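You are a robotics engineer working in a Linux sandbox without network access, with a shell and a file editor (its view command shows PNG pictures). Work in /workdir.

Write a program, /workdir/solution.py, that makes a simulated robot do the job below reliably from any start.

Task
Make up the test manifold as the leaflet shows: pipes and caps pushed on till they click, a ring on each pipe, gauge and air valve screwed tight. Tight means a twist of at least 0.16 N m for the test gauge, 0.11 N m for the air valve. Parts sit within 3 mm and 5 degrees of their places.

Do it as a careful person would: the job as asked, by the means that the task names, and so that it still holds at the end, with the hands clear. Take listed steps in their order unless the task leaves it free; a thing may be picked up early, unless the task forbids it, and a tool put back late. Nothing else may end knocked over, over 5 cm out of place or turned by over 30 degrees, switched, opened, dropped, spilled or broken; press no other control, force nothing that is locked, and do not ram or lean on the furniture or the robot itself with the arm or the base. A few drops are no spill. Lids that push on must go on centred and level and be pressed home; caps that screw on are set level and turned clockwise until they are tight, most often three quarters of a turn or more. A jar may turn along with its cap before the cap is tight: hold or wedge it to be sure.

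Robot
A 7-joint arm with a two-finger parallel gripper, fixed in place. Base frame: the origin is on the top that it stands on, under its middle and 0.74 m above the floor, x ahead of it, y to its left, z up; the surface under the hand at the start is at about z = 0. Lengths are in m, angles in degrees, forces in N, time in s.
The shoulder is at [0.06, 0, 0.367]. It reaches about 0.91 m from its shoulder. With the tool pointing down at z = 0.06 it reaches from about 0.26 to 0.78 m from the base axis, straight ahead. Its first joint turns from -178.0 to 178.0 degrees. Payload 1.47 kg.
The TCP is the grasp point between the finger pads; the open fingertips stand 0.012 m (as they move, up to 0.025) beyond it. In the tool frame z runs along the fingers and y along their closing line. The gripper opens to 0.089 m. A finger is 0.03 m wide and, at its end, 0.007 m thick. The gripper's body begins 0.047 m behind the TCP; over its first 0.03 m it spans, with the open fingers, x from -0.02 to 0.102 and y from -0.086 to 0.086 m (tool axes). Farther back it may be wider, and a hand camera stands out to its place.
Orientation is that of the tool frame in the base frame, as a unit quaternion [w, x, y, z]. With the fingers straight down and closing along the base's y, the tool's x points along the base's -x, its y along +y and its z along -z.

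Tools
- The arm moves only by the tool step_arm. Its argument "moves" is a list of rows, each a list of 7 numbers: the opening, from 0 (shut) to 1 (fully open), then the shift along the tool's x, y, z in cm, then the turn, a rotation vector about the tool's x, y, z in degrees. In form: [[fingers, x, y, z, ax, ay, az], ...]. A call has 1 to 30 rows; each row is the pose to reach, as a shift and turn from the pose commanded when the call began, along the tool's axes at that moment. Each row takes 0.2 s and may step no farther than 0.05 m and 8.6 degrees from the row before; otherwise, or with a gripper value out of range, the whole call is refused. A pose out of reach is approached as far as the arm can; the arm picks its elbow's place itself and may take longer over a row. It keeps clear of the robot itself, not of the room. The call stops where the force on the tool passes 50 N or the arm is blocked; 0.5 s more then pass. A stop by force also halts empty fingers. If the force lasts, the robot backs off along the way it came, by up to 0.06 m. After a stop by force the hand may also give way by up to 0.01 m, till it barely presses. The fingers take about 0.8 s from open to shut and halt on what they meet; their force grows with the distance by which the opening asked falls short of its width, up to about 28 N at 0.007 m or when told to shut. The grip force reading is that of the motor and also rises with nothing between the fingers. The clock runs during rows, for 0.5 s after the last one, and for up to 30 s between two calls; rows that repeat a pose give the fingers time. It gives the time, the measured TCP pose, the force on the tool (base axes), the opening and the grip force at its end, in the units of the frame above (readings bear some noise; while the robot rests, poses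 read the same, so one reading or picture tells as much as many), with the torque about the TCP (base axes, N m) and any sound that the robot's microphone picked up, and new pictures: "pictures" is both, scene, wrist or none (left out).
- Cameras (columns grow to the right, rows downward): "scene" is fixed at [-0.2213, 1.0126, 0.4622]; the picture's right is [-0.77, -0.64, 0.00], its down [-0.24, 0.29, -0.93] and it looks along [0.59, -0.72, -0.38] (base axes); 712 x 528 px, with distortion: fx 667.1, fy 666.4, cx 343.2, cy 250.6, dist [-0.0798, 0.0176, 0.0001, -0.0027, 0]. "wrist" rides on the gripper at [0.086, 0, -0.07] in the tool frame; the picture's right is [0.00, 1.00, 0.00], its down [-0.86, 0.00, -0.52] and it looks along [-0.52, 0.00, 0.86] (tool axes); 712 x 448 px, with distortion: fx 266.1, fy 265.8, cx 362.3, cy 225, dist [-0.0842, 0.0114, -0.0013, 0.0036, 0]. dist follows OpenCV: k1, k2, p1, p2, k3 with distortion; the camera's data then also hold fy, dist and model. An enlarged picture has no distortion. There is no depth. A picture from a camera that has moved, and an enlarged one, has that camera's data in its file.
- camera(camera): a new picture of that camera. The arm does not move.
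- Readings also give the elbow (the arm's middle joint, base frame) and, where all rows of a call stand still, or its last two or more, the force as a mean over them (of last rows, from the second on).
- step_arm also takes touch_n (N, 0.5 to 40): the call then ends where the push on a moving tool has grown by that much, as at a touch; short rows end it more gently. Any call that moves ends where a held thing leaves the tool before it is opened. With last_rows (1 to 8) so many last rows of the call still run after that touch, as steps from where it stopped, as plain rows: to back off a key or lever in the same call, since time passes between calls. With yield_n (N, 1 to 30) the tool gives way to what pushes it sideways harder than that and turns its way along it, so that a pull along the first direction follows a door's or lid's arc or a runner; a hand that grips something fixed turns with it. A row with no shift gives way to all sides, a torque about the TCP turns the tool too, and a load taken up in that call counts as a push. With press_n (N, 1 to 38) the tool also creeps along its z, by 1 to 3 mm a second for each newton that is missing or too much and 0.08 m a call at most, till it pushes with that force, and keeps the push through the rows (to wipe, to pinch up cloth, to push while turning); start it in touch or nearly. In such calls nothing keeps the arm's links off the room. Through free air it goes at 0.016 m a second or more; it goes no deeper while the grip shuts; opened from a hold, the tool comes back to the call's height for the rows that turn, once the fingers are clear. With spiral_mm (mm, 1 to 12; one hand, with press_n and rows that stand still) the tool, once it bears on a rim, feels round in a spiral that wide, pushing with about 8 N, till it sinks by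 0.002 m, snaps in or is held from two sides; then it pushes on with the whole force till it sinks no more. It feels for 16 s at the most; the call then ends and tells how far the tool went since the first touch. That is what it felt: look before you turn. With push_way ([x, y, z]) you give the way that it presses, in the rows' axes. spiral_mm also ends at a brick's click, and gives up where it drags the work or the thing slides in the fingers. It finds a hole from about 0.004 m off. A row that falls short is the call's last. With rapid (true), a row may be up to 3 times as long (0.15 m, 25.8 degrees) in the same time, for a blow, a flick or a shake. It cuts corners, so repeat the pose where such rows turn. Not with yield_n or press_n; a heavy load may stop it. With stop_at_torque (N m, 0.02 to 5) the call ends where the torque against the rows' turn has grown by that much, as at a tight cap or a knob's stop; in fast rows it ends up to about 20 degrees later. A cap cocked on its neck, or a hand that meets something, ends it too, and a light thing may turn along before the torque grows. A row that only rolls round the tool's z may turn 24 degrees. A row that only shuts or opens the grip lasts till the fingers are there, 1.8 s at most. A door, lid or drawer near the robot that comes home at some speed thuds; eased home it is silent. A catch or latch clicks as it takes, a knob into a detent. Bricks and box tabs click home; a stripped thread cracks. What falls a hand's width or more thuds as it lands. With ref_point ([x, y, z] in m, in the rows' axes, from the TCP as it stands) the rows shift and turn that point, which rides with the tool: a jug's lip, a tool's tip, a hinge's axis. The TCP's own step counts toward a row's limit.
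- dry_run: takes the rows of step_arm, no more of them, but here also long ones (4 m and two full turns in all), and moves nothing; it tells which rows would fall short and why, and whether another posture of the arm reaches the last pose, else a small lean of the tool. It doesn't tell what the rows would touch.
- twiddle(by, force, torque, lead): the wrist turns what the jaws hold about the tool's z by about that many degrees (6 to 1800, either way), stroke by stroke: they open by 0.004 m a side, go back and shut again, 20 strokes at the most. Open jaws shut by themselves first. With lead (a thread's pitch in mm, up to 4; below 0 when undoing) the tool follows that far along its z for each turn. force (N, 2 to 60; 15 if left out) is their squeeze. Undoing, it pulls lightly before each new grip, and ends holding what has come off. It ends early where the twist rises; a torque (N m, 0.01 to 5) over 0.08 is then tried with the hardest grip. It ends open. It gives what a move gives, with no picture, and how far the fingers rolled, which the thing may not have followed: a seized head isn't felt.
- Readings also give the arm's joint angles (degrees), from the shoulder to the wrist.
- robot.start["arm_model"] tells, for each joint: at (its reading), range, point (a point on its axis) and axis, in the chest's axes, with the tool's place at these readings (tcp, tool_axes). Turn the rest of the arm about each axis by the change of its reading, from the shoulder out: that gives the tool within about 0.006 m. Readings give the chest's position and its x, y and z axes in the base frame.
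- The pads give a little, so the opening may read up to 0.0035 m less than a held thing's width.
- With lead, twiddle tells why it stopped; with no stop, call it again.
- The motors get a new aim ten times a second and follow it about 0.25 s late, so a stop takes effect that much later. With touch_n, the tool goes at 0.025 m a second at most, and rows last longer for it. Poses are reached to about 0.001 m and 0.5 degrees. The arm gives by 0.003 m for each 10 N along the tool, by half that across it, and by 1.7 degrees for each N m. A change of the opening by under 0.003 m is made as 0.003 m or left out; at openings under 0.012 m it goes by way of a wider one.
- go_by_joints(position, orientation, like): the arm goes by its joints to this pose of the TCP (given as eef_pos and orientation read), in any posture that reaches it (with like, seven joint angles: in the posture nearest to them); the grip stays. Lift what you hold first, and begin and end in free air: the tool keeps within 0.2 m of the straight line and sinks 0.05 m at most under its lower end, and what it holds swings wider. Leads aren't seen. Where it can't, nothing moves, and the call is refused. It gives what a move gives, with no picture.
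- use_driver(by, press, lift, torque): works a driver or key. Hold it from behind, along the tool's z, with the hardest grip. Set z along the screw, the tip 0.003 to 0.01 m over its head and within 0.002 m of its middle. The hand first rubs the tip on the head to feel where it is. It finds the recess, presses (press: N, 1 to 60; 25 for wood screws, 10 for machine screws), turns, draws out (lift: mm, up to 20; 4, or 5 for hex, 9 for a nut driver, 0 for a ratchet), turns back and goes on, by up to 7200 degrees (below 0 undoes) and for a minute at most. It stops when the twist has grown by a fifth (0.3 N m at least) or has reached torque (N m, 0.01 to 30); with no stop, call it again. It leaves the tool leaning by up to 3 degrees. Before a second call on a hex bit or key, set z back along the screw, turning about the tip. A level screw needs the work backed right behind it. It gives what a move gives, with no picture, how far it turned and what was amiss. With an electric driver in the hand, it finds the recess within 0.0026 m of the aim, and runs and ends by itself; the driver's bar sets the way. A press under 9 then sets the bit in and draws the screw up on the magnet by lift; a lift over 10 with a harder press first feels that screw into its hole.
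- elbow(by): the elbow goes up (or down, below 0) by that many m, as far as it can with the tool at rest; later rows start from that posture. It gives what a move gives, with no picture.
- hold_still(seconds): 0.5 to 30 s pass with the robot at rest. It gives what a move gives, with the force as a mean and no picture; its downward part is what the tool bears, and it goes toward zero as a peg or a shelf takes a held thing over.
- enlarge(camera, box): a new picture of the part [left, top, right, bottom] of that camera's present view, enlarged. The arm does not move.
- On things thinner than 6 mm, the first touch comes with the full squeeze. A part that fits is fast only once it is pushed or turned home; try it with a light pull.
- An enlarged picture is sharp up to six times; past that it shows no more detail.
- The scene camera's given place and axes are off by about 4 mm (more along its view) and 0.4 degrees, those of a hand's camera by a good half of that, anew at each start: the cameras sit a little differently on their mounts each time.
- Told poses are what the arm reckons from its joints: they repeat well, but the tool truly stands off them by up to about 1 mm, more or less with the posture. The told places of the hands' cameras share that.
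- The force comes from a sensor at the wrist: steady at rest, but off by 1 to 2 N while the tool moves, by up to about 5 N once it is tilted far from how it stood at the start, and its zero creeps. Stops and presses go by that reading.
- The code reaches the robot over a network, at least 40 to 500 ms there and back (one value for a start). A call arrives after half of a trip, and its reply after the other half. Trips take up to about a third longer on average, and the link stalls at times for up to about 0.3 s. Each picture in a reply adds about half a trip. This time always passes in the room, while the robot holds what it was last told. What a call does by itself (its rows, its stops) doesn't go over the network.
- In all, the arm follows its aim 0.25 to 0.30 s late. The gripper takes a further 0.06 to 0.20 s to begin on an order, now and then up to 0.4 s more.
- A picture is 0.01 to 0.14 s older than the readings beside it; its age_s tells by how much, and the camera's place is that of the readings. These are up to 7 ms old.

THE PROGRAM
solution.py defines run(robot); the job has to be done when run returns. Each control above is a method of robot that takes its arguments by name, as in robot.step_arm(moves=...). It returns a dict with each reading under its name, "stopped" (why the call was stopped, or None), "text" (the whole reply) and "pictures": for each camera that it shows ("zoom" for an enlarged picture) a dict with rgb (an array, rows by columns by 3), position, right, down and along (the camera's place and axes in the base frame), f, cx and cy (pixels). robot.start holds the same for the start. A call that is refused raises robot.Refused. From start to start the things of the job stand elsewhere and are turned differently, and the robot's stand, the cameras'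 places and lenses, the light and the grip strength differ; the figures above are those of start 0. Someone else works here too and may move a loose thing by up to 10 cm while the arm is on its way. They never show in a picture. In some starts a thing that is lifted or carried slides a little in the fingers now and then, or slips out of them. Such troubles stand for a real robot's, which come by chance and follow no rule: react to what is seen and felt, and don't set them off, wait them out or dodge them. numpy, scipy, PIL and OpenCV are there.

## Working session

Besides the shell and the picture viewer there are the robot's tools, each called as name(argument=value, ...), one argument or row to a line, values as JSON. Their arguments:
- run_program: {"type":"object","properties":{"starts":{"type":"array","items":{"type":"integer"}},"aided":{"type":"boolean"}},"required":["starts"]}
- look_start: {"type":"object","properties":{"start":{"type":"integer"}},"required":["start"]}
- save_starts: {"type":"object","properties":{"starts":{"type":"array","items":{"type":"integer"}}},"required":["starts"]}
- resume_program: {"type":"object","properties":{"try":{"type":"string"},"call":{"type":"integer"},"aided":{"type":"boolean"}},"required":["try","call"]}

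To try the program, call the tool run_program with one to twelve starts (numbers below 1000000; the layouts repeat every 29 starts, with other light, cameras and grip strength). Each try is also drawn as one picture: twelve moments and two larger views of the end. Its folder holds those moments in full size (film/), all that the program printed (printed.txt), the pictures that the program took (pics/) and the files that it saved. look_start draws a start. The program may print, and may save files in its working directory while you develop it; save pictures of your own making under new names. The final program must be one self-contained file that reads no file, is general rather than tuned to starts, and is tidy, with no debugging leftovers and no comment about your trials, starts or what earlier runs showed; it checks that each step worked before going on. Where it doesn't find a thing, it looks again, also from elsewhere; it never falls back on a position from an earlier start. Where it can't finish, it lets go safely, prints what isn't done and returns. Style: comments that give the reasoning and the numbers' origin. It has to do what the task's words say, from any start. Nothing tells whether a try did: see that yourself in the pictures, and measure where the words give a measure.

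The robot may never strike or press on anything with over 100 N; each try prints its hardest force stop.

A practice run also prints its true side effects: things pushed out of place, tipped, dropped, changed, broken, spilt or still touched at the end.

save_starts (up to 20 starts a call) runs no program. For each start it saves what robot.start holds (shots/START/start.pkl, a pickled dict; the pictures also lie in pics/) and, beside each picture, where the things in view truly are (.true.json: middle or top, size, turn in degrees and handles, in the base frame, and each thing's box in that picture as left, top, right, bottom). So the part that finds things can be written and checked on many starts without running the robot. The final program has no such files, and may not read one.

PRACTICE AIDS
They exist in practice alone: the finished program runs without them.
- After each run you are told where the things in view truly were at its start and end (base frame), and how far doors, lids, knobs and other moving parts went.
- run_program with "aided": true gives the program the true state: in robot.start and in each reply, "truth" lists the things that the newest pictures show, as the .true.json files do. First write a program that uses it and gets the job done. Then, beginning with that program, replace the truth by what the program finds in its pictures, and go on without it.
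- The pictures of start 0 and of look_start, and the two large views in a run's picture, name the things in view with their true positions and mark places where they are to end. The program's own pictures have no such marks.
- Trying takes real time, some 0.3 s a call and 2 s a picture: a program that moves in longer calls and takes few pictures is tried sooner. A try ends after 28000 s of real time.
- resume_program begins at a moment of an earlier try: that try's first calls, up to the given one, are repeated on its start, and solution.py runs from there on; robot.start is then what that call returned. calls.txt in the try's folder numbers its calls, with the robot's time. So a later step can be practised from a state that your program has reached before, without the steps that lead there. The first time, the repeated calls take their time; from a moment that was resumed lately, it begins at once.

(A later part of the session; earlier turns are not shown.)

```bash
cd /workdir && ls && wc -l src/*.py && cat build.sh
```

```text
build.sh
dev
mont.py
pics
runs
short.sh
shots
solution.py
src
start0
tmp
tr.sh
two.sh
    29 src/00_head.py
    90 src/10_geom.py
   133 src/20_kin.py
    79 src/30_world.py
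   167 src/35_shapes.py
   221 src/40_arm.py
   156 src/50_eye.py
   255 src/55_fit.py
   138 src/60_bench.py
   231 src/70_plan.py
   203 src/80_scout.py
   343 src/90_job.py
  2045 total
#!/bin/sh
# build.sh [extra files]: solution.py = src/*.py + extras
cd /workdir; cat src/*.py > dev/lib.py; cat src/*.py "$@" > solution.py
```

```bash
cd /workdir && cat src/90_job.py
```

```text
# ---------------------------------------------------------------- the job

TIGHT = {GAUGE: 0.16, VALVE: 0.11}      # N m, from the task
# For screwing, a part is taken from above: (closing line, width, height of the tips on the
# part, opening that lets the fingers go round it), in mm.
SCREW_HOLDS = {GAUGE: (Y, 24, 44, 75), VALVE: (Y, 18, 15, 32)}
PITCH = 1.41 * MM                       # 18 threads an inch
# A thread finds its port from 1 mm off. The picture is twice as sure across the pads (y) as along them.
TRIAL_PLACES = MM * np.array(sorted(((1.2 * (column + row / 2), row, 0) for row in (0, 1, -1) for column in range(-4, 5)),
                                    key=lambda place: np.hypot(place[0], 2 * place[1]))[:15])
FIRMEST = 38                            # push fits take up to 35 N; the arm stops at 50


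class Job:
    def __init__(self, robot):
        self.scout = Scout(robot)
        self.arm, self.bench = self.scout.arm, self.scout.bench
        self.planner = Planner(self.arm, self.bench)
        self.grip = None        # how the part in the fingers is held
        self.source = None      # the reach at which it was taken
        self.unloaded = None    # the force reading just before a push, since its zero creeps
        self.is_home = False    # whether the last push took its part home

    def come_over(self, reach, rise):
        """Goes to the top of a reach's way, in a posture that also gets to its bottom."""
        top, bottom = (lifted(reach.tool, height, reach.way) for height in (rise, -5 * MM))
        found = self.arm.posture_for([top, bottom])
        if not found:
            raise Setback("a pose is out of reach")
        self.arm.travel(top, found[0])

    def rise(self, height, way=Z):
        """Straight out, after which the arm is free and its reading is its aim."""
        self.arm.nudge(height * way, speed=0.06)
        self.arm.aim = self.arm.pose

    def feel_down(self, tool):
        """Down to a pose unless something is in the way. A stop takes effect 0.25 s
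        late, which at this speed adds 7 N."""
        return self.arm.line(tool, speed=0.008, touch_n=4)

    def downward(self):
        """The vertical in the tool's axes."""
        return (-self.arm.aim[2, :3]).tolist()

    # -- taking and leaving parts

    def pick(self, part, reach):
        shape, grip, rise = part.shape, reach.grip, rise_of(part.shape)
        self.arm.jaws(opening_for(grip.width))
        self.planner.failed.append(reach.tool)
        self.come_over(reach, rise)
        tool = self.scout.confirm(part).pose @ inverse(part.pose) @ reach.tool
        self.arm.line(lifted(tool, rise, reach.way))
        self.bench.replace(part, None)
        try:
            if not self.arm.line(tool, touch_n=5):
                raise Setback(f"the hand was stopped on its way down to the {shape.name}")
            if not self.arm.squeeze(grip.width):
                self.arm.jaws(opening_for(grip.width))
                raise Setback(f"the fingers did not close on the {shape.name}")
            self.planner.failed.pop()
            self.grip = grip._replace(tool=grip.tool @ inverse(tool) @ self.arm.pose)
            self.source = reach._replace(tool=tool)
            self.arm.load = np.c_[apply(inverse(grip.tool), shape.spots[:40]), np.full(40, 5 * MM)]
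        finally:
            self.rise(rise, reach.way)

    def put_down(self, shape, reach):
        self.come_over(reach, rise_of(shape))
        if self.arm.line(lifted(reach.tool, 15 * MM), touch_n=5):
            self.feel_down(lifted(reach.tool, -2 * MM))
        self.arm.jaws(opening_for(reach.grip.width))
        self.bench.loose.append(on_bench(shape, reach.tool @ inverse(reach.grip.tool)))
        self.rise(rise_of(shape))

    def make_room(self, shape):
        """Puts aside the part that is nearest to one which cannot be taken, within the hand's span."""
        neighbours = [(flat_distance(centre_of(part), centre_of(other)), other)
                      for part in self.bench.all(shape) for other in self.bench.all(*KIT) if other is not part]
        for distance, other in sorted(neighbours, key=lambda pair: pair[0]):
            for pickup, lay_down in self.planner.removals(other) if distance < 0.09 else []:
                self.pick(other, pickup)
                return self.put_down(other.shape, lay_down)
        raise Setback(f"no {shape.name} is found that the hand can take")

    def fetch(self, step):
        """Ends with the step's part in the fingers, held so that it can be fitted."""
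        for _ in range(4):
            for part in self.scout.locate(step.shape):
                pickup, lay_down = self.planner.plan(part, step)
                if pickup:
                    self.pick(part, pickup)
                    if not lay_down:
                        return
                    self.put_down(step.shape, lay_down)
                    break
            else:
                self.make_room(step.shape)
        raise Setback(f"the {step.shape.name} does not come to lie so that it can be fitted")

    # -- fitting

    def line_up(self, step):
        """Sets the held part upright over its place. Gives the tool pose at which they meet."""
        for _ in range(4):
            part, mouth = self.scout.sight_in(step, inverse(self.grip.tool))
            self.grip = self.grip._replace(tool=inverse(part) @ self.arm.pose)
            foot, axis = part[:3, 3], part[:3, 2]
            meeting = shift(mouth - foot) @ swing(axis, Z, foot) @ self.arm.pose
            self.arm.line(lifted(meeting, STAND_OFF), speed=0.05)
            if flat_distance(mouth, foot) < 2.5 * MM and angle_between(axis, Z) < 2.5:
                return meeting
        raise Setback(f"the {step.shape.name} cannot be lined up")

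    def holds_fast(self):
        """Whether the held part resists a light pull. Each step adds 3 to 5 N; 15 N would lift the board."""
        level = self.arm.pose[2, 3]
        for _ in range(8):
            self.arm.nudge(1.5 * MM * Z, speed=0.01, settle=3)
            if self.arm.force[2] < self.unloaded[2] - 3.5:
                return self.arm.nudge(-2 * MM * Z, speed=0.01)
            if self.arm.pose[2, 3] > level + 2 * MM:
                break
        return False

    def sink(self, step, meeting):
        """Feels down past the pose at which the parts meet, and tells how deep it got. If the
        part rubs on the mouth's edge, the hand gives way, and a second go takes it in."""
        for _ in range(2):
            self.feel_down(lifted(self.arm.aim, meeting[2, 3] - travel_of(step) - 2 * MM - self.arm.aim[2, 3]))
            depth = meeting[2, 3] - self.arm.pose[2, 3]
            if not MM < depth < 5.5 * MM:
                break
        return depth

    def start_thread(self, step, meeting):
        """Tries place after place, lifting in between: a foot that is dragged over the rim
        cocks the part in the fingers. Tells whether the thread has caught."""
        sideways = axes_from(meeting[:3, 1], Z)
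        for offset in TRIAL_PLACES:
            aside = shift(sideways @ offset) @ meeting
            self.arm.line(lifted(aside, self.arm.aim[2, 3] - aside[2, 3]))
            depth = self.sink(step, meeting)
            if depth > 4 * MM:
                unturned = self.arm.aim
                foot = (self.arm.pose @ inverse(self.grip.tool))[:3, 3]
                self.arm.line(turn(Z, -FIRST_TURN, foot) @ lifted(unturned, -MM), speed=0.02)
                if self.holds_fast():
                    return True
                self.arm.line(turn(Z, 2, foot) @ unturned, speed=0.02)
            self.rise(max(depth, 0) + 4 * MM)
        return False

    def slip_over(self, step, meeting, spiral):
        """Tells whether a pipe, ring or cap got onto its counterpart: it grips that, or has sunk
        farther than it may tip or slide in the fingers, and not gone so far aside as to miss it."""
        if self.sink(step, meeting) > 9 * MM:
            return True
        self.arm.follow([self.arm.aim] * 2, press_n=8, spiral_mm=spiral, push_way=self.downward())
        if meeting[2, 3] - self.arm.pose[2, 3] > 9 * MM > flat_distance(meeting[:3, 3], self.arm.pose[:3, 3]):
            self.sink(step, meeting)
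            return True
        return self.holds_fast()

    def insert(self, step):
        """Gets the held part's foot into, or over, its mouth. Gives the tool pose at which they met."""
        fitting = self.planner.fitting(step, self.grip) or self.planner.fitting(step, self.grip, any_way=True)
        if not fitting:
            raise Setback(f"there is no room to fit the {step.shape.name} as it is held")
        self.planner.failed.append(fitting.tool)
        self.come_over(fitting, travel_of(step) + STAND_OFF)
        # A ring that has missed is tipped in the fingers; it has to be laid down and taken anew.
        for spiral in (4,) if step.shape is RING else (4, 7):
            meeting = self.line_up(step)
            self.unloaded, self.arm.clicked = self.arm.force, False
            if self.start_thread(step, meeting) if step.shape in TIGHT else self.slip_over(step, meeting, spiral):
                self.planner.failed.pop()
                return lifted(self.arm.pose, meeting[2, 3] - self.arm.pose[2, 3])
            self.rise(meeting[2, 3] + STAND_OFF - self.arm.pose[2, 3])
            self.scout.check_board(Thing(step.shape, self.arm.pose @ inverse(self.grip.tool)))
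        raise Setback(f"the {step.shape.name} does not go on")

    def push(self, most):
        """Bears down in steps of about 5 N, up to `most`. The part is home at a click, or at the
        firmest push. The arm also bends sideways, by 0.15 mm a newton (data sheet)."""
        lowest = self.arm.pose[2, 3] - 20 * MM
        for _ in range(20):
            load = self.arm.force - self.unloaded
            self.is_home = self.arm.clicked or load[2] > FIRMEST
            if self.is_home or load[2] > most or self.arm.pose[2, 3] < lowest:
                return
            self.arm.nudge(np.r_[0.15 * load[:2], -2] * MM, speed=0.005, settle=2)

    def set_on(self, step):
        """Puts the held part on, as far as the fingers' friction can take it, and lets go."""
        end = lifted(self.insert(step), -travel_of(step))
        if step.shape in (*PIPES, CAP):
            self.push(7)        # one step more, and the part may slide in the fingers
        self.bench.fitted[step] = Thing(step.shape, inverse(self.bench.board) @ end @ inverse(self.grip.tool))
        self.arm.line(self.arm.pose, speed=0.02)        # takes the push off
        self.arm.jaws(opening_for(self.grip.width))
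        self.rise(0.025, way_out(self.arm.pose))
        self.rise(travel_of(step) + 0.02)

    def press_home(self, part):
        """Presses on a part's top with the shut fingers, which cannot slide as a grip does."""
        top = apply(self.bench.board @ part.pose, 2 * part.shape.middle)
        self.arm.jaws(0)
        reaches = [Reach(0, pose_of(leaning(azimuth, 0), top + fingertip(0) * Z), SHUT)
                   for azimuth in range(0, 360, 30)]
        reach = next(self.planner.workable(reaches, STAND + solids_of(self.bench.loose), 0.04), None)
        if not reach:
            raise Setback(f"the {part.shape.name} cannot be reached from above")
        self.come_over(reach, 0.04)
        self.arm.line(lifted(reach.tool, 6 * MM), settle=3, touch_n=4)
        self.unloaded, self.arm.clicked = self.arm.force, False
        self.feel_down(lifted(reach.tool, -3 * MM))
        self.push(FIRMEST)
        self.rise(0.05)

    def roll(self, degrees, pitch=0.0, pace=8, **options):
        """Turns clockwise about the tool's z, by `pace` degrees a row, following a thread."""
        angles = np.linspace(0, degrees, int(abs(degrees) / pace) + 2)[1:]
        poses = [self.arm.aim @ turn(Z, angle) @ shift(pitch * angle / 360 * Z) for angle in angles]
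        return self.arm.follow(poses + poses[-1:] * 3, **options)

    def screw(self, step):
        """Turns a part in, by half turns, and tightens it to 1.6 times the twist that is asked."""
        across, width, height, wide = SCREW_HOLDS[step.shape]
        part = moved(self.bench.fitted[step], self.bench.board)
        part = moved(part, swing(part.pose[:3, 2], Z, part.pose[:3, 3]))
        grip = Grip(pose_of(axes_from(across, -Z), (height * MM + fingertip(width * MM)) * Z), width * MM)
        self.arm.jaws(wide * MM)
        starts = []
        for angle in range(0, 360, min(step.shape.fold, 180)):
            tool = part.pose @ turn(Z, angle) @ grip.tool
            found = self.arm.posture_for([lifted(tool, 0.06), tool], lambda q: 2 * np.abs(q[:, 6] + 1))
            if found:
                starts.append((found[1], angle, tool, found[0]))
        if not starts:
            raise Setback(f"the {step.shape.name} cannot be reached from above")
        _, _, tool, posture = min(starts)
        self.arm.travel(lifted(tool, 0.06), posture)
        # Unless it stands as it should from here too, it is cocked, and counts as loose again.
        fitted = self.bench.fitted.pop(step)
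        tool = self.scout.confirm(part).pose @ inverse(part.pose) @ tool
        self.bench.fitted[step] = fitted
        self.arm.line(lifted(tool, 0.06))
        if not self.arm.line(tool, touch_n=5):
            raise Setback(f"the hand met something on its way down to the {step.shape.name}")
        try:
            for _ in range(12):         # twice what the thread's three turns take
                self.arm.rest()
                unloaded = self.arm.torque[2]
                if not self.arm.squeeze(grip.width):
                    raise Setback(f"the fingers did not close on the {step.shape.name}")
                stroke = min(180, 110 - np.degrees(self.arm.posture[6]))
                if not self.roll(stroke, PITCH, 6, stop_at_torque=0.09) or self.arm.torque[2] - unloaded > 0.08:
                    for _ in range(20):
                        self.roll(2, PITCH)
                        if self.arm.torque[2] - unloaded > 1.6 * TIGHT[step.shape]:
                            return
                self.arm.jaws(wide * MM)
                if self.arm.posture[6] > np.radians(20):
                    self.roll(-180, pace=18)
            del self.bench.fitted[step]
            raise Setback(f"the {step.shape.name} does not get tight")
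        finally:
            self.arm.jaws(wide * MM)
            self.rise(0.07)

    def secure(self, step):
        """Makes a part that stands on its place fast. Tells whether it then sits as it should."""
        part = self.scout.inspect(step)
        if part and step.shape in TIGHT:
            self.screw(step)
            part = self.scout.inspect(step)
        elif part and step.shape is not RING and not self.is_home:
            self.press_home(part)
            part = self.is_home and self.scout.inspect(step)
        # The task allows 3 mm, and a height from one slanted picture is unsure by as much.
        return bool(part) and abs(part.pose[2, 3] - step.home * MM) < 6 * MM

    # -- the steps, and what is done when one fails

    def clear_hand(self, shape):
        """Gets the hand up and empty: a held part goes onto free bench, or else back where it was."""
        self.rise(np.clip(0.22 - self.arm.pose[2, 3], 0.01, 0.1))
        if self.arm.load is not None:
            self.put_down(shape, next(self.planner.lay_downs(shape, self.grip), self.source))

    def regroup(self, step):
        """After a setback: frees the hand, and looks afresh at the board and at where it happened."""
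        below = self.arm.pose[:3, 3]
        try:
            self.clear_hand(step.shape)
        except Setback:
            below = self.arm.pose[:3, 3]
        if self.arm.load is None:
            self.is_home = False
            self.scout.find_board()
            # A part that left the fingers over its place may have stayed on it.
            is_over = flat_distance(below, (self.bench.board @ at(*step.place))[:3, 3]) < 0.06
            if not (is_over and self.scout.inspect(step)):
                self.scout.look_round(below, step.shape)

    def complete(self, step):
        for _ in range(8):
            try:
                if step not in self.bench.fitted:
                    if self.arm.load is None:
                        self.fetch(step)
                    self.set_on(step)
                if self.secure(step):
                    return
                raise Setback(f"the {step.shape.name} does not sit right")
            except Setback as trouble:
                print(f"{step.shape.name}: {trouble}")
                with contextlib.suppress(Setback):
                    self.regroup(step)
        raise Setback(f"the {step.shape.name} could not be fitted")

    def let_go(self):
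        """The last resort for a part that is still held: straight down till it touches, and open."""
        if self.arm.load is not None:
            self.feel_down(lifted(self.arm.pose, -self.arm.pose[2, 3]))
            self.arm.jaws(opening_for(self.grip.width))
            self.rise(0.1)


def run(robot):
    job, left = Job(robot), list(STEPS)
    try:
        job.scout.explore()
        while left:
            job.complete(left[0])
            left.pop(0)
        print("The manifold is made up.")
    except Setback as trouble:
        with contextlib.suppress(Setback):
            job.let_go()
        print(f"Stopped: {trouble}. Not done: {', '.join(step.shape.name for step in left)}.")
```

```bash
cd /workdir && cat src/80_scout.py src/70_plan.py
```

```text
# ---------------------------------------------------------------- looking round

class Scout:
    """Takes the hand camera to places, and keeps what is known of the bench up to date."""

    def __init__(self, robot):
        self.bench = Bench()
        self.arm = Arm(robot, self.obstacles)
        self.eye = Eye(robot, self.arm)
        self.explored = False
        self.sweeps = 0

    def obstacles(self):
        """What has not been looked at counts as taken: the bench up to the leaflet's height,
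        its back until the leaflet is found, and the room beyond its ends, where other work stands."""
        solids = self.bench.solids()
        if not self.explored:
            solids.append(block((-1500, 1500), (-1500, 1500), (0, 275)))
        for board in self.bench.all(MANIFOLD):
            solids += placed(board.pose, [block(xs, (-1500, 1500), (0, 400)) for xs in ((-1500, -700), (700, 1500))])
            if not self.bench.all(LEAFLET):
                solids += placed(board.pose, [block((-700, 700), (170, 1500), (0, 275))])
        return solids

    def look(self, point, radius, distance, slant=10, azimuth=None, unhidden=False):
        """A picture of the surroundings of a point, from as near to the given direction as
        the arm can get. With `unhidden`, nothing but what stands at the point may be in the way."""
        inward = heading(self.arm.kin.shoulder - point)      # the wrist is at ease facing the column
        wanted = leaning(inward if azimuth is None else azimuth, slant)[:, 2]
        others = [solid for solid in self.bench.solids() if flat_distance(solid.pose[:3, 3], point) > 0.03]
        ways = itertools.product(inward + np.arange(-180, 180, 30), (-35, -20, -5, 10, 25, 35, 45, 55))
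        for way in sorted(ways, key=lambda w: angle_between(wanted, leaning(*w)[:, 2]) + abs(w[0] - inward) / 12):
            pose = self.eye.stance(point, *way, distance)
            if unhidden and crossings(others, point + circle(12 * MM, 0, 8), (pose @ self.eye.mount)[:3, 3]).any():
                continue
            found = self.arm.posture_for([pose])
            if found and self.arm.clearance(found[0][None])[0] > 0.025:
                self.arm.travel(pose, found[0])
                return self.eye.shoot(point + circle(radius, 0, 12))
        if unhidden:
            return self.look(point, radius, distance, slant, azimuth)
        raise Setback("a place cannot be looked at")

    def sees_board(self, point, radius, distance):
        """Tells whether a look at this place has found the board, or measured it anew."""
        before = self.bench.all(MANIFOLD)
        with contextlib.suppress(Setback):
            self.bench.update([self.look(point, radius, distance)], [[MANIFOLD]])
        return any(all(board is not old for old in before) for board in self.bench.all(MANIFOLD))

    def find_board(self):
        """A look at where the board was. Then wide looks from high up, ever farther round."""
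        foot = self.arm.kin.shoulder * (1, 1, 0)
        here = heading(self.arm.pose[:3, 3] - foot)
        looks = [(board.pose[:3, 3], 0.25, 0.45) for board in self.bench.all(MANIFOLD)]
        looks += [(foot + 0.5 * bearing(here + by), 0.5, 0.56) for by in (0, 45, -45, 90, -90, 135, -135)]
        if not any(self.sees_board(*look) for look in looks):
            raise Setback("the manifold is not in sight")

    def circle_round(self, point, radius, distance, slant):
        """Pictures of a place from the board's four sides, as far as the arm gets there."""
        pictures, along = [], heading(self.bench.board[:3, 0])
        for side in range(0, 360, 90):
            with contextlib.suppress(Setback):
                pictures.append(self.look(point, radius, distance, slant, along + side))
        return pictures

    def survey(self):
        """Pictures of all the bench within reach. Later sweeps are closer and from other sides."""
        sweep, self.sweeps = self.sweeps, self.sweeps + 1
        xs, ys, radius = (((-0.33, 0, 0.33), (-0.16, 0.16), 0.24) if not sweep else
                          (np.linspace(-0.44, 0.44, 5), (-0.24, 0, 0.24), 0.18))
        points = np.vstack([grid(xs[::(-1) ** row], [y], [0]) for row, y in enumerate(ys)])
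        pictures = []
        for point in apply(self.bench.board, points):
            azimuth = heading(self.arm.kin.shoulder - point) + 120 * sweep
            with contextlib.suppress(Setback):
                pictures.append(self.look(point, radius, 2 * radius, 25 if sweep else 5, azimuth))
        if not pictures:
            raise Setback("the bench cannot be looked at")
        return pictures

    def explore(self):
        """Finds everything, and calibrates the camera's mount on the manifold seen from all sides."""
        self.arm.nudge(max(0, 0.36 - self.arm.pose[2, 3]) * Z)
        self.find_board()
        pictures = self.survey()
        bare = apply(self.bench.board, grid(np.linspace(-0.4, 0.4, 21), np.linspace(-0.2, 0.16, 10), [MM]))
        self.eye.wood = np.median(np.vstack([
            sample(picture.tones, picture.project(bare)[None])[0][picture.shows(bare, self.bench.solids())]
            for picture in pictures]), axis=0)
        self.calibrate(pictures)
        self.bench.update(pictures, TIERS[1:3])
        self.explored = True
        self.calibrate(pictures + self.circle_round(apply(self.bench.board, 0.08 * Z), 0.12, 0.27, 35))
        self.bench.loose = self.bench.all(MANIFOLD)
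        self.bench.update(pictures, TIERS[1:])

    def calibrate(self, pictures):
        _, better = settle(self.bench.manifold, pictures, STAND)
        self.bench.replace(self.bench.manifold, refine(better, pictures, STAND, reach=4 * MM, calibrate=True))

    def look_round(self, point, shape):
        """Looks for a part round a place, as far as someone may have moved it or it may have rolled."""
        self.bench.update(self.circle_round(point * (1, 1, 0), 0.13, 0.31, 22), TIERS[2:], shape)

    def revisit(self, shape):
        """The known loose parts of this shape, one after the other, each freshly measured."""
        tried = []
        while fresh := [part for part in self.bench.all(shape)
                        if all(flat_distance(centre_of(part), place) > 25 * MM for place in tried)]:
            place = centre_of(fresh[0])
            tried.append(place)
            try:
                picture = self.look(place, 0.08, 0.25, 20, unhidden=True)
            except Setback:
                continue
            self.bench.update([picture], SMALL_THINGS)
            there = [part for part in self.bench.all(shape) if flat_distance(centre_of(part), place) <= 25 * MM]
            for part in there:
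                exact = right_way_round(part, picture, self.bench.solids(part)) if shape is CAP else part
                self.bench.replace(part, exact)
                yield exact
            if not there and self.bench.lacks(shape):
                self.look_round(place, shape)

    def locate(self, shape):
        """Loose parts of this shape: the known ones, then those that a search of the whole bench adds."""
        yield from self.revisit(shape)
        if self.bench.lacks(shape) and self.sweeps < 5:
            self.bench.update(self.survey(), TIERS[1:], shape)
            yield from self.revisit(shape)

    def close_up(self, thing):
        """The sharpest picture of a thing from where the hand is."""
        margin = thing.shape.radius + 8 * MM
        return self.eye.shoot(centre_of(thing) + margin * np.vstack([np.eye(3), -np.eye(3)]))

    def confirm(self, thing):
        """A last look at a thing, from right above it, before the fingers go down."""
        pictures, solids = [self.close_up(thing)], self.bench.solids(thing)
        _, rough = settle(thing, pictures, solids)
        # A fit can lodge on the wrong side of a thin wall, so it is also tried from all round.
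        mark, better = best_graded([refine(moved(rough, shift(by)), pictures, solids, reach=MM)
                                    for by in flat_shifts(1.5 * MM, 3)], pictures, solids)
        # The hand's shadow spoils the colours, and there is only bare bench to tell it from.
        if mark < 0.8 * LIKELY:
            raise Setback(f"the {thing.shape.name} is not where it was")
        return better

    def check_board(self, *in_front):
        """The board lies loose, so it is measured again after each push on it."""
        board = self.bench.manifold
        pictures = [self.eye.shoot(apply(board.pose, MANIFOLD.spots[:100]))]
        mark, better = settle(board, pictures, self.bench.solids(board) + solids_of(in_front))
        if mark > LIKELY:
            self.bench.replace(board, better)

    def sight_in(self, step, held):
        """Measures a held part and the mouth under it in one picture, so that the camera's
        errors cancel. Gives the part's pose and the mouth's middle."""
        part = Thing(step.shape, self.arm.pose @ held)
        seat = self.bench.board @ at(*step.place)
        host = (Thing(PORT, seat) if step.mouth == PORT_TOP else Thing(BARB, seat) if step.mouth == BARB_TOP
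                else Thing(RED_PIPE, seat @ at(z=SHOULDER)))
        mouth, rim = apply(seat, step.mouth * MM * Z), circle(10 * MM, 0, 12)
        picture = self.eye.shoot(np.vstack([mouth + 2 * rim - 20 * MM * Z, apply(part.pose, 2 * rim + 25 * MM * Z)]))
        # A picture tells nothing along its view. Heights are twice as sure as places
        # (four times in variance), so a shift across the view is shared out like that.
        axes = axes_from(self.arm.pose[:3, 1], (mouth - picture.pose[:3, 3]) * (1, 1, 4))
        part = in_fingers(part, picture, axes)
        if outline_match(part, [picture], []) < 0.5:
            raise Setback(f"the {step.shape.name} has shifted in the fingers")
        solids = solids_of([part])
        if picture.shows(mouth + rim, solids).mean() < 0.7:
            return part.pose, mouth
        seen = refine(host, [picture], solids, play(0, (3, 3, 0)), axes=axes)
        if outline_match(seen, [picture], solids) < 0.4:
            raise Setback("the manifold is not where it was")
        return part.pose, apply(seen.pose @ inverse(host.pose), mouth)

    def inspect(self, step):
        """Looks at a step's place from one side, and from others if it seems empty. Gives
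        the part that stands there, in the board's frame, or None."""
        home = Thing(step.shape, at(*step.place, step.home))
        heights = grid([0], [0], np.arange(step.mouth - step.home)) * MM
        middle = apply(self.bench.board, centre_of(home) + heights.mean(0))
        for side in (0, 100, -100):
            azimuth = heading(self.arm.kin.shoulder - middle) + side
            pictures = [self.look(middle, 0.07, 0.22, 45, azimuth, unhidden=True)]
            self.check_board()
            solids = self.bench.solids(step)
            seated = spun(moved(home, self.bench.board), range(0, max(step.shape.fold, 1), 12))
            raised = [search([thing], pictures, solids, heights)[0] for thing in seated]
            mark, part = best_graded([refine(thing, pictures, solids, play((0, 0, 10), (0.1, 0.1, 5)))
                                      for thing in seated + raised], pictures, solids)
            if mark > LIKELY:
                self.bench.fitted[step] = moved(part, inverse(self.bench.board))
                return self.bench.fitted[step]
        self.bench.fitted.pop(step, None)
        return None


# ---------------------------------------------------------------- choosing grips

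# One step of the leaflet. Heights are those of the part's foot in mm: where it meets its
# counterpart, where the fingers leave it, and where it ends.
Step = namedtuple("Step", "shape place mouth release home")

# A thread catches 8 mm inside its port. The pipe keeps the hand from taking a ring lower than 102.
STEPS = ([Step(GAUGE, GAUGE_PORT, PORT_TOP, 62, 58), Step(VALVE, VALVE_PORT, PORT_TOP, 62, 58)]
         + [Step(RED_PIPE if colour == RED else BLUE_PIPE, place, BARB_TOP, SHOULDER, SHOULDER)
            for place, colour in BARBS]
         + [Step(RING, place, SHOULDER + 85, 102, SHOULDER) for place, _ in BARBS]
         + [Step(CAP, place, SHOULDER + 85, 145, 145) for place, _ in BARBS])

# The gauge is tight 7 degrees short of three whole turns, and its dial is to face the front.
GAUGE_START = -7
FIRST_TURN = 10           # a thread that is only set in comes out at 3 N; turned this far, it holds 10
AWKWARD = 5.5             # a plan's cost; turning a lying valve upright takes 4 at the best
STAND_OFF = 25 * MM       # the gap at which a held part and its place are measured

# In the part's frame: the closing line, the width (mm), and points for the pads to cover.
# A hold that is not firm serves only to move the part to free bench.
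Hold = namedtuple("Hold", "across width zone firm", defaults=[True])
# The tool's pose in the part's frame, and the part's width between the pads.
Grip = namedtuple("Grip", "tool width firm", defaults=[True])
# A tool pose at which a part is taken or left, and the straight way up from there.
Reach = namedtuple("Reach", "cost tool grip way", defaults=[Z])
SHUT = Grip(None, 0)


def stretch(a, b):
    return np.linspace(a, b, 7) * MM


def round_holds(width, low, high):
    return [Hold(bearing(angle), width, stretch(low * Z, high * Z)) for angle in range(0, 180, 15)]


def end_hold(length):
    return Hold(Z, length, circle(3 * MM, length / 2 * MM, 8), False)


HOLDS = {
    GAUGE: [Hold(Y, 24, apply(at(z=56, axis=Y), circle(10 * MM, 0, 8)))]
    + [Hold(turn(Y, angle)[:3, 0], 52, stretch((0, -10, 52), (0, 10, 52))) for angle in range(-45, 46, 15)],
    VALVE: [Hold(bearing(angle), 18 if angle % 60 else 20.7, stretch(14 * Z, 25 * Z)) for angle in range(0, 180, 30)]
    + [Hold(turn(bearing(angle + 90), askew)[:3, :3] @ bearing(angle), 23, stretch(14 * Z, 25 * Z), False)
       for angle in (0, 60, 120) for askew in (-20, 20)]
    + [end_hold(49)],
    **dict.fromkeys(PIPES, round_holds(16, 55, 83) + [end_hold(85)]),
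    RING: round_holds(20.4, 0, 8.4) + [end_hold(8.4)],
    CAP: round_holds(24.5, 8, 23) + [end_hold(27)]}


def opening_for(width):
    """6 mm a side is three times what the hand may be off."""
    return min(width + 12 * MM, FULL_OPENING)


def grips(thing):
    """The ways to take a thing, with their costs. Each covers as much of a hold as it can
    with the tips 2 mm above what the thing rests on, and leaves a thread bare."""
    shape, pose = thing
    floor = underside(thing) + 2 * MM
    offsets = grid(range(-14, 15), [0], range(0, 25)) * MM
    thread = circle(5 * MM, 11 * MM, 8)
    for hold, side, pitch in itertools.product(HOLDS[shape], (1, -1), range(-60, 61, 15)):
        across, width = pose[:3, :3] @ hold.across * side, hold.width * MM
        if abs(across[2]) > 0.55:
            continue
        axes = axes_from(across, across * across[2] - Z) @ turn(Y, pitch)[:3, :3]
        tips = apply(pose, hold.zone.mean(0)) + offsets @ axes.T

        def depth(points):
            x, _, z = np.moveaxis((apply(pose, points) - tips[:, None]) @ axes, 2, 0)
            return np.minimum(PAD_HALF_WIDTH - np.abs(x), -z)

        cover = ramp(depth(hold.zone), 0, 5 * MM).mean(1) - 2 * np.linalg.norm(offsets, axis=1)
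        cover[tips[:, 2] - np.abs(axes[2, :2]) @ (PAD_HALF_WIDTH, opening_for(width) / 2 + 7 * MM) < floor] = 0
        usual = np.argmax(cover * (shape not in THREADED or depth(thread).max(1) <= 0))
        # In a tight spot the pads may cover the thread, or hold with one of their edges.
        for best in {usual} | {np.argmax(cover * band) for band in (1, offsets[:, 0] > 9 * MM, offsets[:, 0] < -9 * MM)}:
            tool = inverse(pose) @ pose_of(axes, tips[best] - axes[:, 2] * fingertip(width))
            if cover[best] > 0.25:
                cost = 2 * (1 - cover[best]) + (pitch / 55) ** 2 + 3 * abs(across[2])
                yield cost + (2 * (best != usual) if hold.firm else 4), Grip(tool, width, hold.firm)


def lifted(pose, height, way=Z):
    return shift(height * way) @ pose


def way_out(tool):
    """Upward, but along the pads: the lower one of a slanted pair would hook the part."""
    return unit(Z - tool[2, 1] * tool[:3, 1])


def on_bench(shape, pose):
    return Thing(shape, lifted(pose, -underside(Thing(shape, pose))))


@lru_cache(maxsize=None)
def steady_poses(shape):
    """The poses over the origin in which a part may be left; on its thread it would topple."""
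    rests = [rest for rest in (*shape.rests, *shape.falls) if not (shape in THREADED and rest is UPRIGHT)]
    return [on_bench(shape, turn(Z, yaw) @ rest @ turn(Z, roll) @ shift(-shape.middle)).pose
            for rest in rests for roll in range(0, 360, shape.fold or 15) for yaw in range(0, 360, 30)]


def travel_of(step):
    return (step.mouth - step.release) * MM


def rise_of(shape):
    """A lift that takes a part, or the fingertips, well over a neighbour of its kind."""
    return 0.11 if shape in PIPES else 0.07


class Planner:
    """Finds poses that the hand can come down on in a straight line."""

    def __init__(self, arm, bench):
        self.arm, self.bench = arm, bench
        self.failed = []        # tool poses at which a pickup or a fitting did not work

    def workable(self, reaches, solids, rise):
        """The reaches with room for the hand and a posture for the arm, the cheapest first.
        Each test adds to the cost, and is made only when a reach's turn has come."""

        def room(reach):
            way_down = np.array([lifted(reach.tool, rise * part, reach.way) for part in (0, 0.25, 0.5, 1)])
            gap, height = np.min([np.min(hand_clearance(solids, poses, opening), axis=1) for poses, opening in (
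                (way_down, opening_for(reach.grip.width)), (way_down[:1], reach.grip.width))], axis=0)
            failures = sum(np.abs((reach.tool - tool) * (1, 1, 1, 40)).max() < 0.4 for tool in self.failed)
            return 2 * ramp(gap, 12 * MM, MM) ** 2 + failures if min(gap, height) > MM else np.inf

        def ease(reach):
            found = self.arm.posture_for([lifted(reach.tool, height, reach.way) for height in (rise, -5 * MM)])
            return max(0, found[1] - 1) if found else np.inf        # an easy posture costs under 1

        queue = sorted((reach.cost, index, (room, ease)) for index, reach in enumerate(reaches))
        while queue and queue[0][0] < np.inf:
            cost, index, tests = heapq.heappop(queue)
            if tests:
                heapq.heappush(queue, (cost + tests[0](reaches[index]), index, tests[1:]))
            else:
                yield reaches[index]._replace(cost=cost)

    def pickups(self, part):
        things = [part]
        if part.shape in (*PIPES, RING):       # alike at both ends
            things += spun(part, [180], part.pose[:3, 1])
            things = [thing for thing in things if thing.pose[2, 2] > -0.5]
        reaches = [Reach(cost, thing.pose @ grip.tool, grip, way_out(thing.pose @ grip.tool))
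                   for thing in things for cost, grip in grips(thing)]
        if part.shape not in PIPES:
            # Along leaning fingers, a part comes out from under the edge of the robot's stand.
            reaches += [Reach(cost + 1, tool, grip, -tool[:3, 2]) for cost, tool, grip, _ in reaches if tool[2, 2] > -0.9]
        return self.workable(reaches, self.bench.solids(part), rise_of(part.shape))

    def fitting(self, step, grip, any_way=False):
        """The best reach at which to fit a part so held; None if there is none."""
        lean = angle_between(grip.tool[:3, 2], -Z)
        if lean > 77 or not grip.firm:
            return None
        seat = self.bench.board @ at(*step.place, step.release)
        yaws = [GAUGE_START] if step.shape is GAUGE and not any_way else range(0, 360, 15)
        # The fingers close round a ring's or cap's own pipe, so that one is no obstacle.
        solids = [solid for solid in self.bench.solids()
                  if flat_distance(solid.pose[:3, 3], seat[:3, 3]) > 5 * MM or solid.pose[2, 3] < BARB_TOP * MM]
        if step.shape in THREADED:
            solids += placed(turn(Z, FIRST_TURN, seat[:3, 3]), solids)
        # The camera should see the mouth past the part, and a gauge's stem past its dial.
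        lens = apply(grip.tool, LENS)
        hidden = crossings(step.shape.solids, circle(8 * MM, -STAND_OFF, 8), lens).any(0).mean()
        if step.shape is GAUGE:
            hidden += 4 * crossings(GAUGE.solids[2:], circle(6 * MM, 6 * MM, 8), lens).any(0).mean()
        cost = (lean / 55) ** 2 + 3 * abs(grip.tool[2, 1]) + hidden
        reaches = [Reach(cost, seat @ turn(Z, yaw) @ grip.tool, grip) for yaw in yaws]
        return next(self.workable(reaches, solids, travel_of(step) + STAND_OFF), None)

    def direct(self, part, step, any_way=False):
        """The best pickup that also lets the part be fitted, with the cost of both; or None."""
        best, first = None, np.inf
        for pickup in self.pickups(part):
            if best and pickup.cost > min(best.cost - 0.2, first + 1):
                break
            fitting = self.fitting(step, pickup.grip, any_way)
            if fitting and not (best and best.cost < pickup.cost + fitting.cost):
                best, first = pickup._replace(cost=pickup.cost + fitting.cost), min(first, pickup.cost)
        return best

    def lay_downs(self, shape, grip, but=None):
        """The reaches at which to lay a part so held on free bench."""
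        solids = self.bench.solids(but)
        spots = apply(self.bench.board, grid(np.arange(-0.4, 0.41, 0.02), np.arange(-0.22, 0.15, 0.02), [0]))
        room = distance_to(solids, spots + np.array([[10], [70]])[..., None] * MM * Z, 0.09).min(0)
        # The hand can lean every way at about 0.45 m from the arm's column.
        costs = 20 * (0.09 - room) + 4 * np.abs(np.linalg.norm((spots - self.arm.kin.shoulder)[:, :2], axis=1) - 0.45)
        # Where the pads stand out below the part, it is let go 8 mm up. On its side it may roll.
        ways = [(height / 2 + (pose[2, 2] < 0.5), lifted(tool, height * MM))
                for pose in steady_poses(shape) for height in (0, 8)
                if abs((tool := pose @ grip.tool)[2, 1]) < 0.13 and tool[2, 2] < -0.45]
        reaches = []
        for _ in range(3):
            best = costs.argmin()
            if room[best] > shape.radius:
                reaches += [Reach(costs[best] + cost, shift(spots[best]) @ tool, grip) for cost, tool in ways]
            costs[np.linalg.norm(spots - spots[best], axis=1) < 0.12] = np.inf
        return self.workable(reaches, solids, rise_of(shape))

    def removals(self, part):
        """Pickups, each with ways to lay the part down again on free bench."""
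        return ((pickup, lay_down) for pickup in self.pickups(part)
                for lay_down in itertools.islice(self.lay_downs(part.shape, pickup.grip, part), 24))

    def plan(self, part, step):
        """A pickup and, where no grip serves well for the fitting too, a way to lay the part
        down so that one does. A gauge that faces another way is the last resort."""
        direct = self.direct(part, step)
        best, cost = (direct, None), direct.cost if direct else np.inf
        for pickup, lay_down in itertools.islice(self.removals(part), 100 if cost > AWKWARD else 0):
            self.bench.replace(part, laid := on_bench(part.shape, lay_down.tool @ inverse(pickup.grip.tool)))
            then = self.direct(laid, step)
            self.bench.replace(laid, part)
            if then and then.cost + 1 < cost:
                best, cost = (pickup, lay_down), then.cost + 1
            if cost < AWKWARD:
                break
        return best if best[0] else (self.direct(part, step, any_way=True), None)
```

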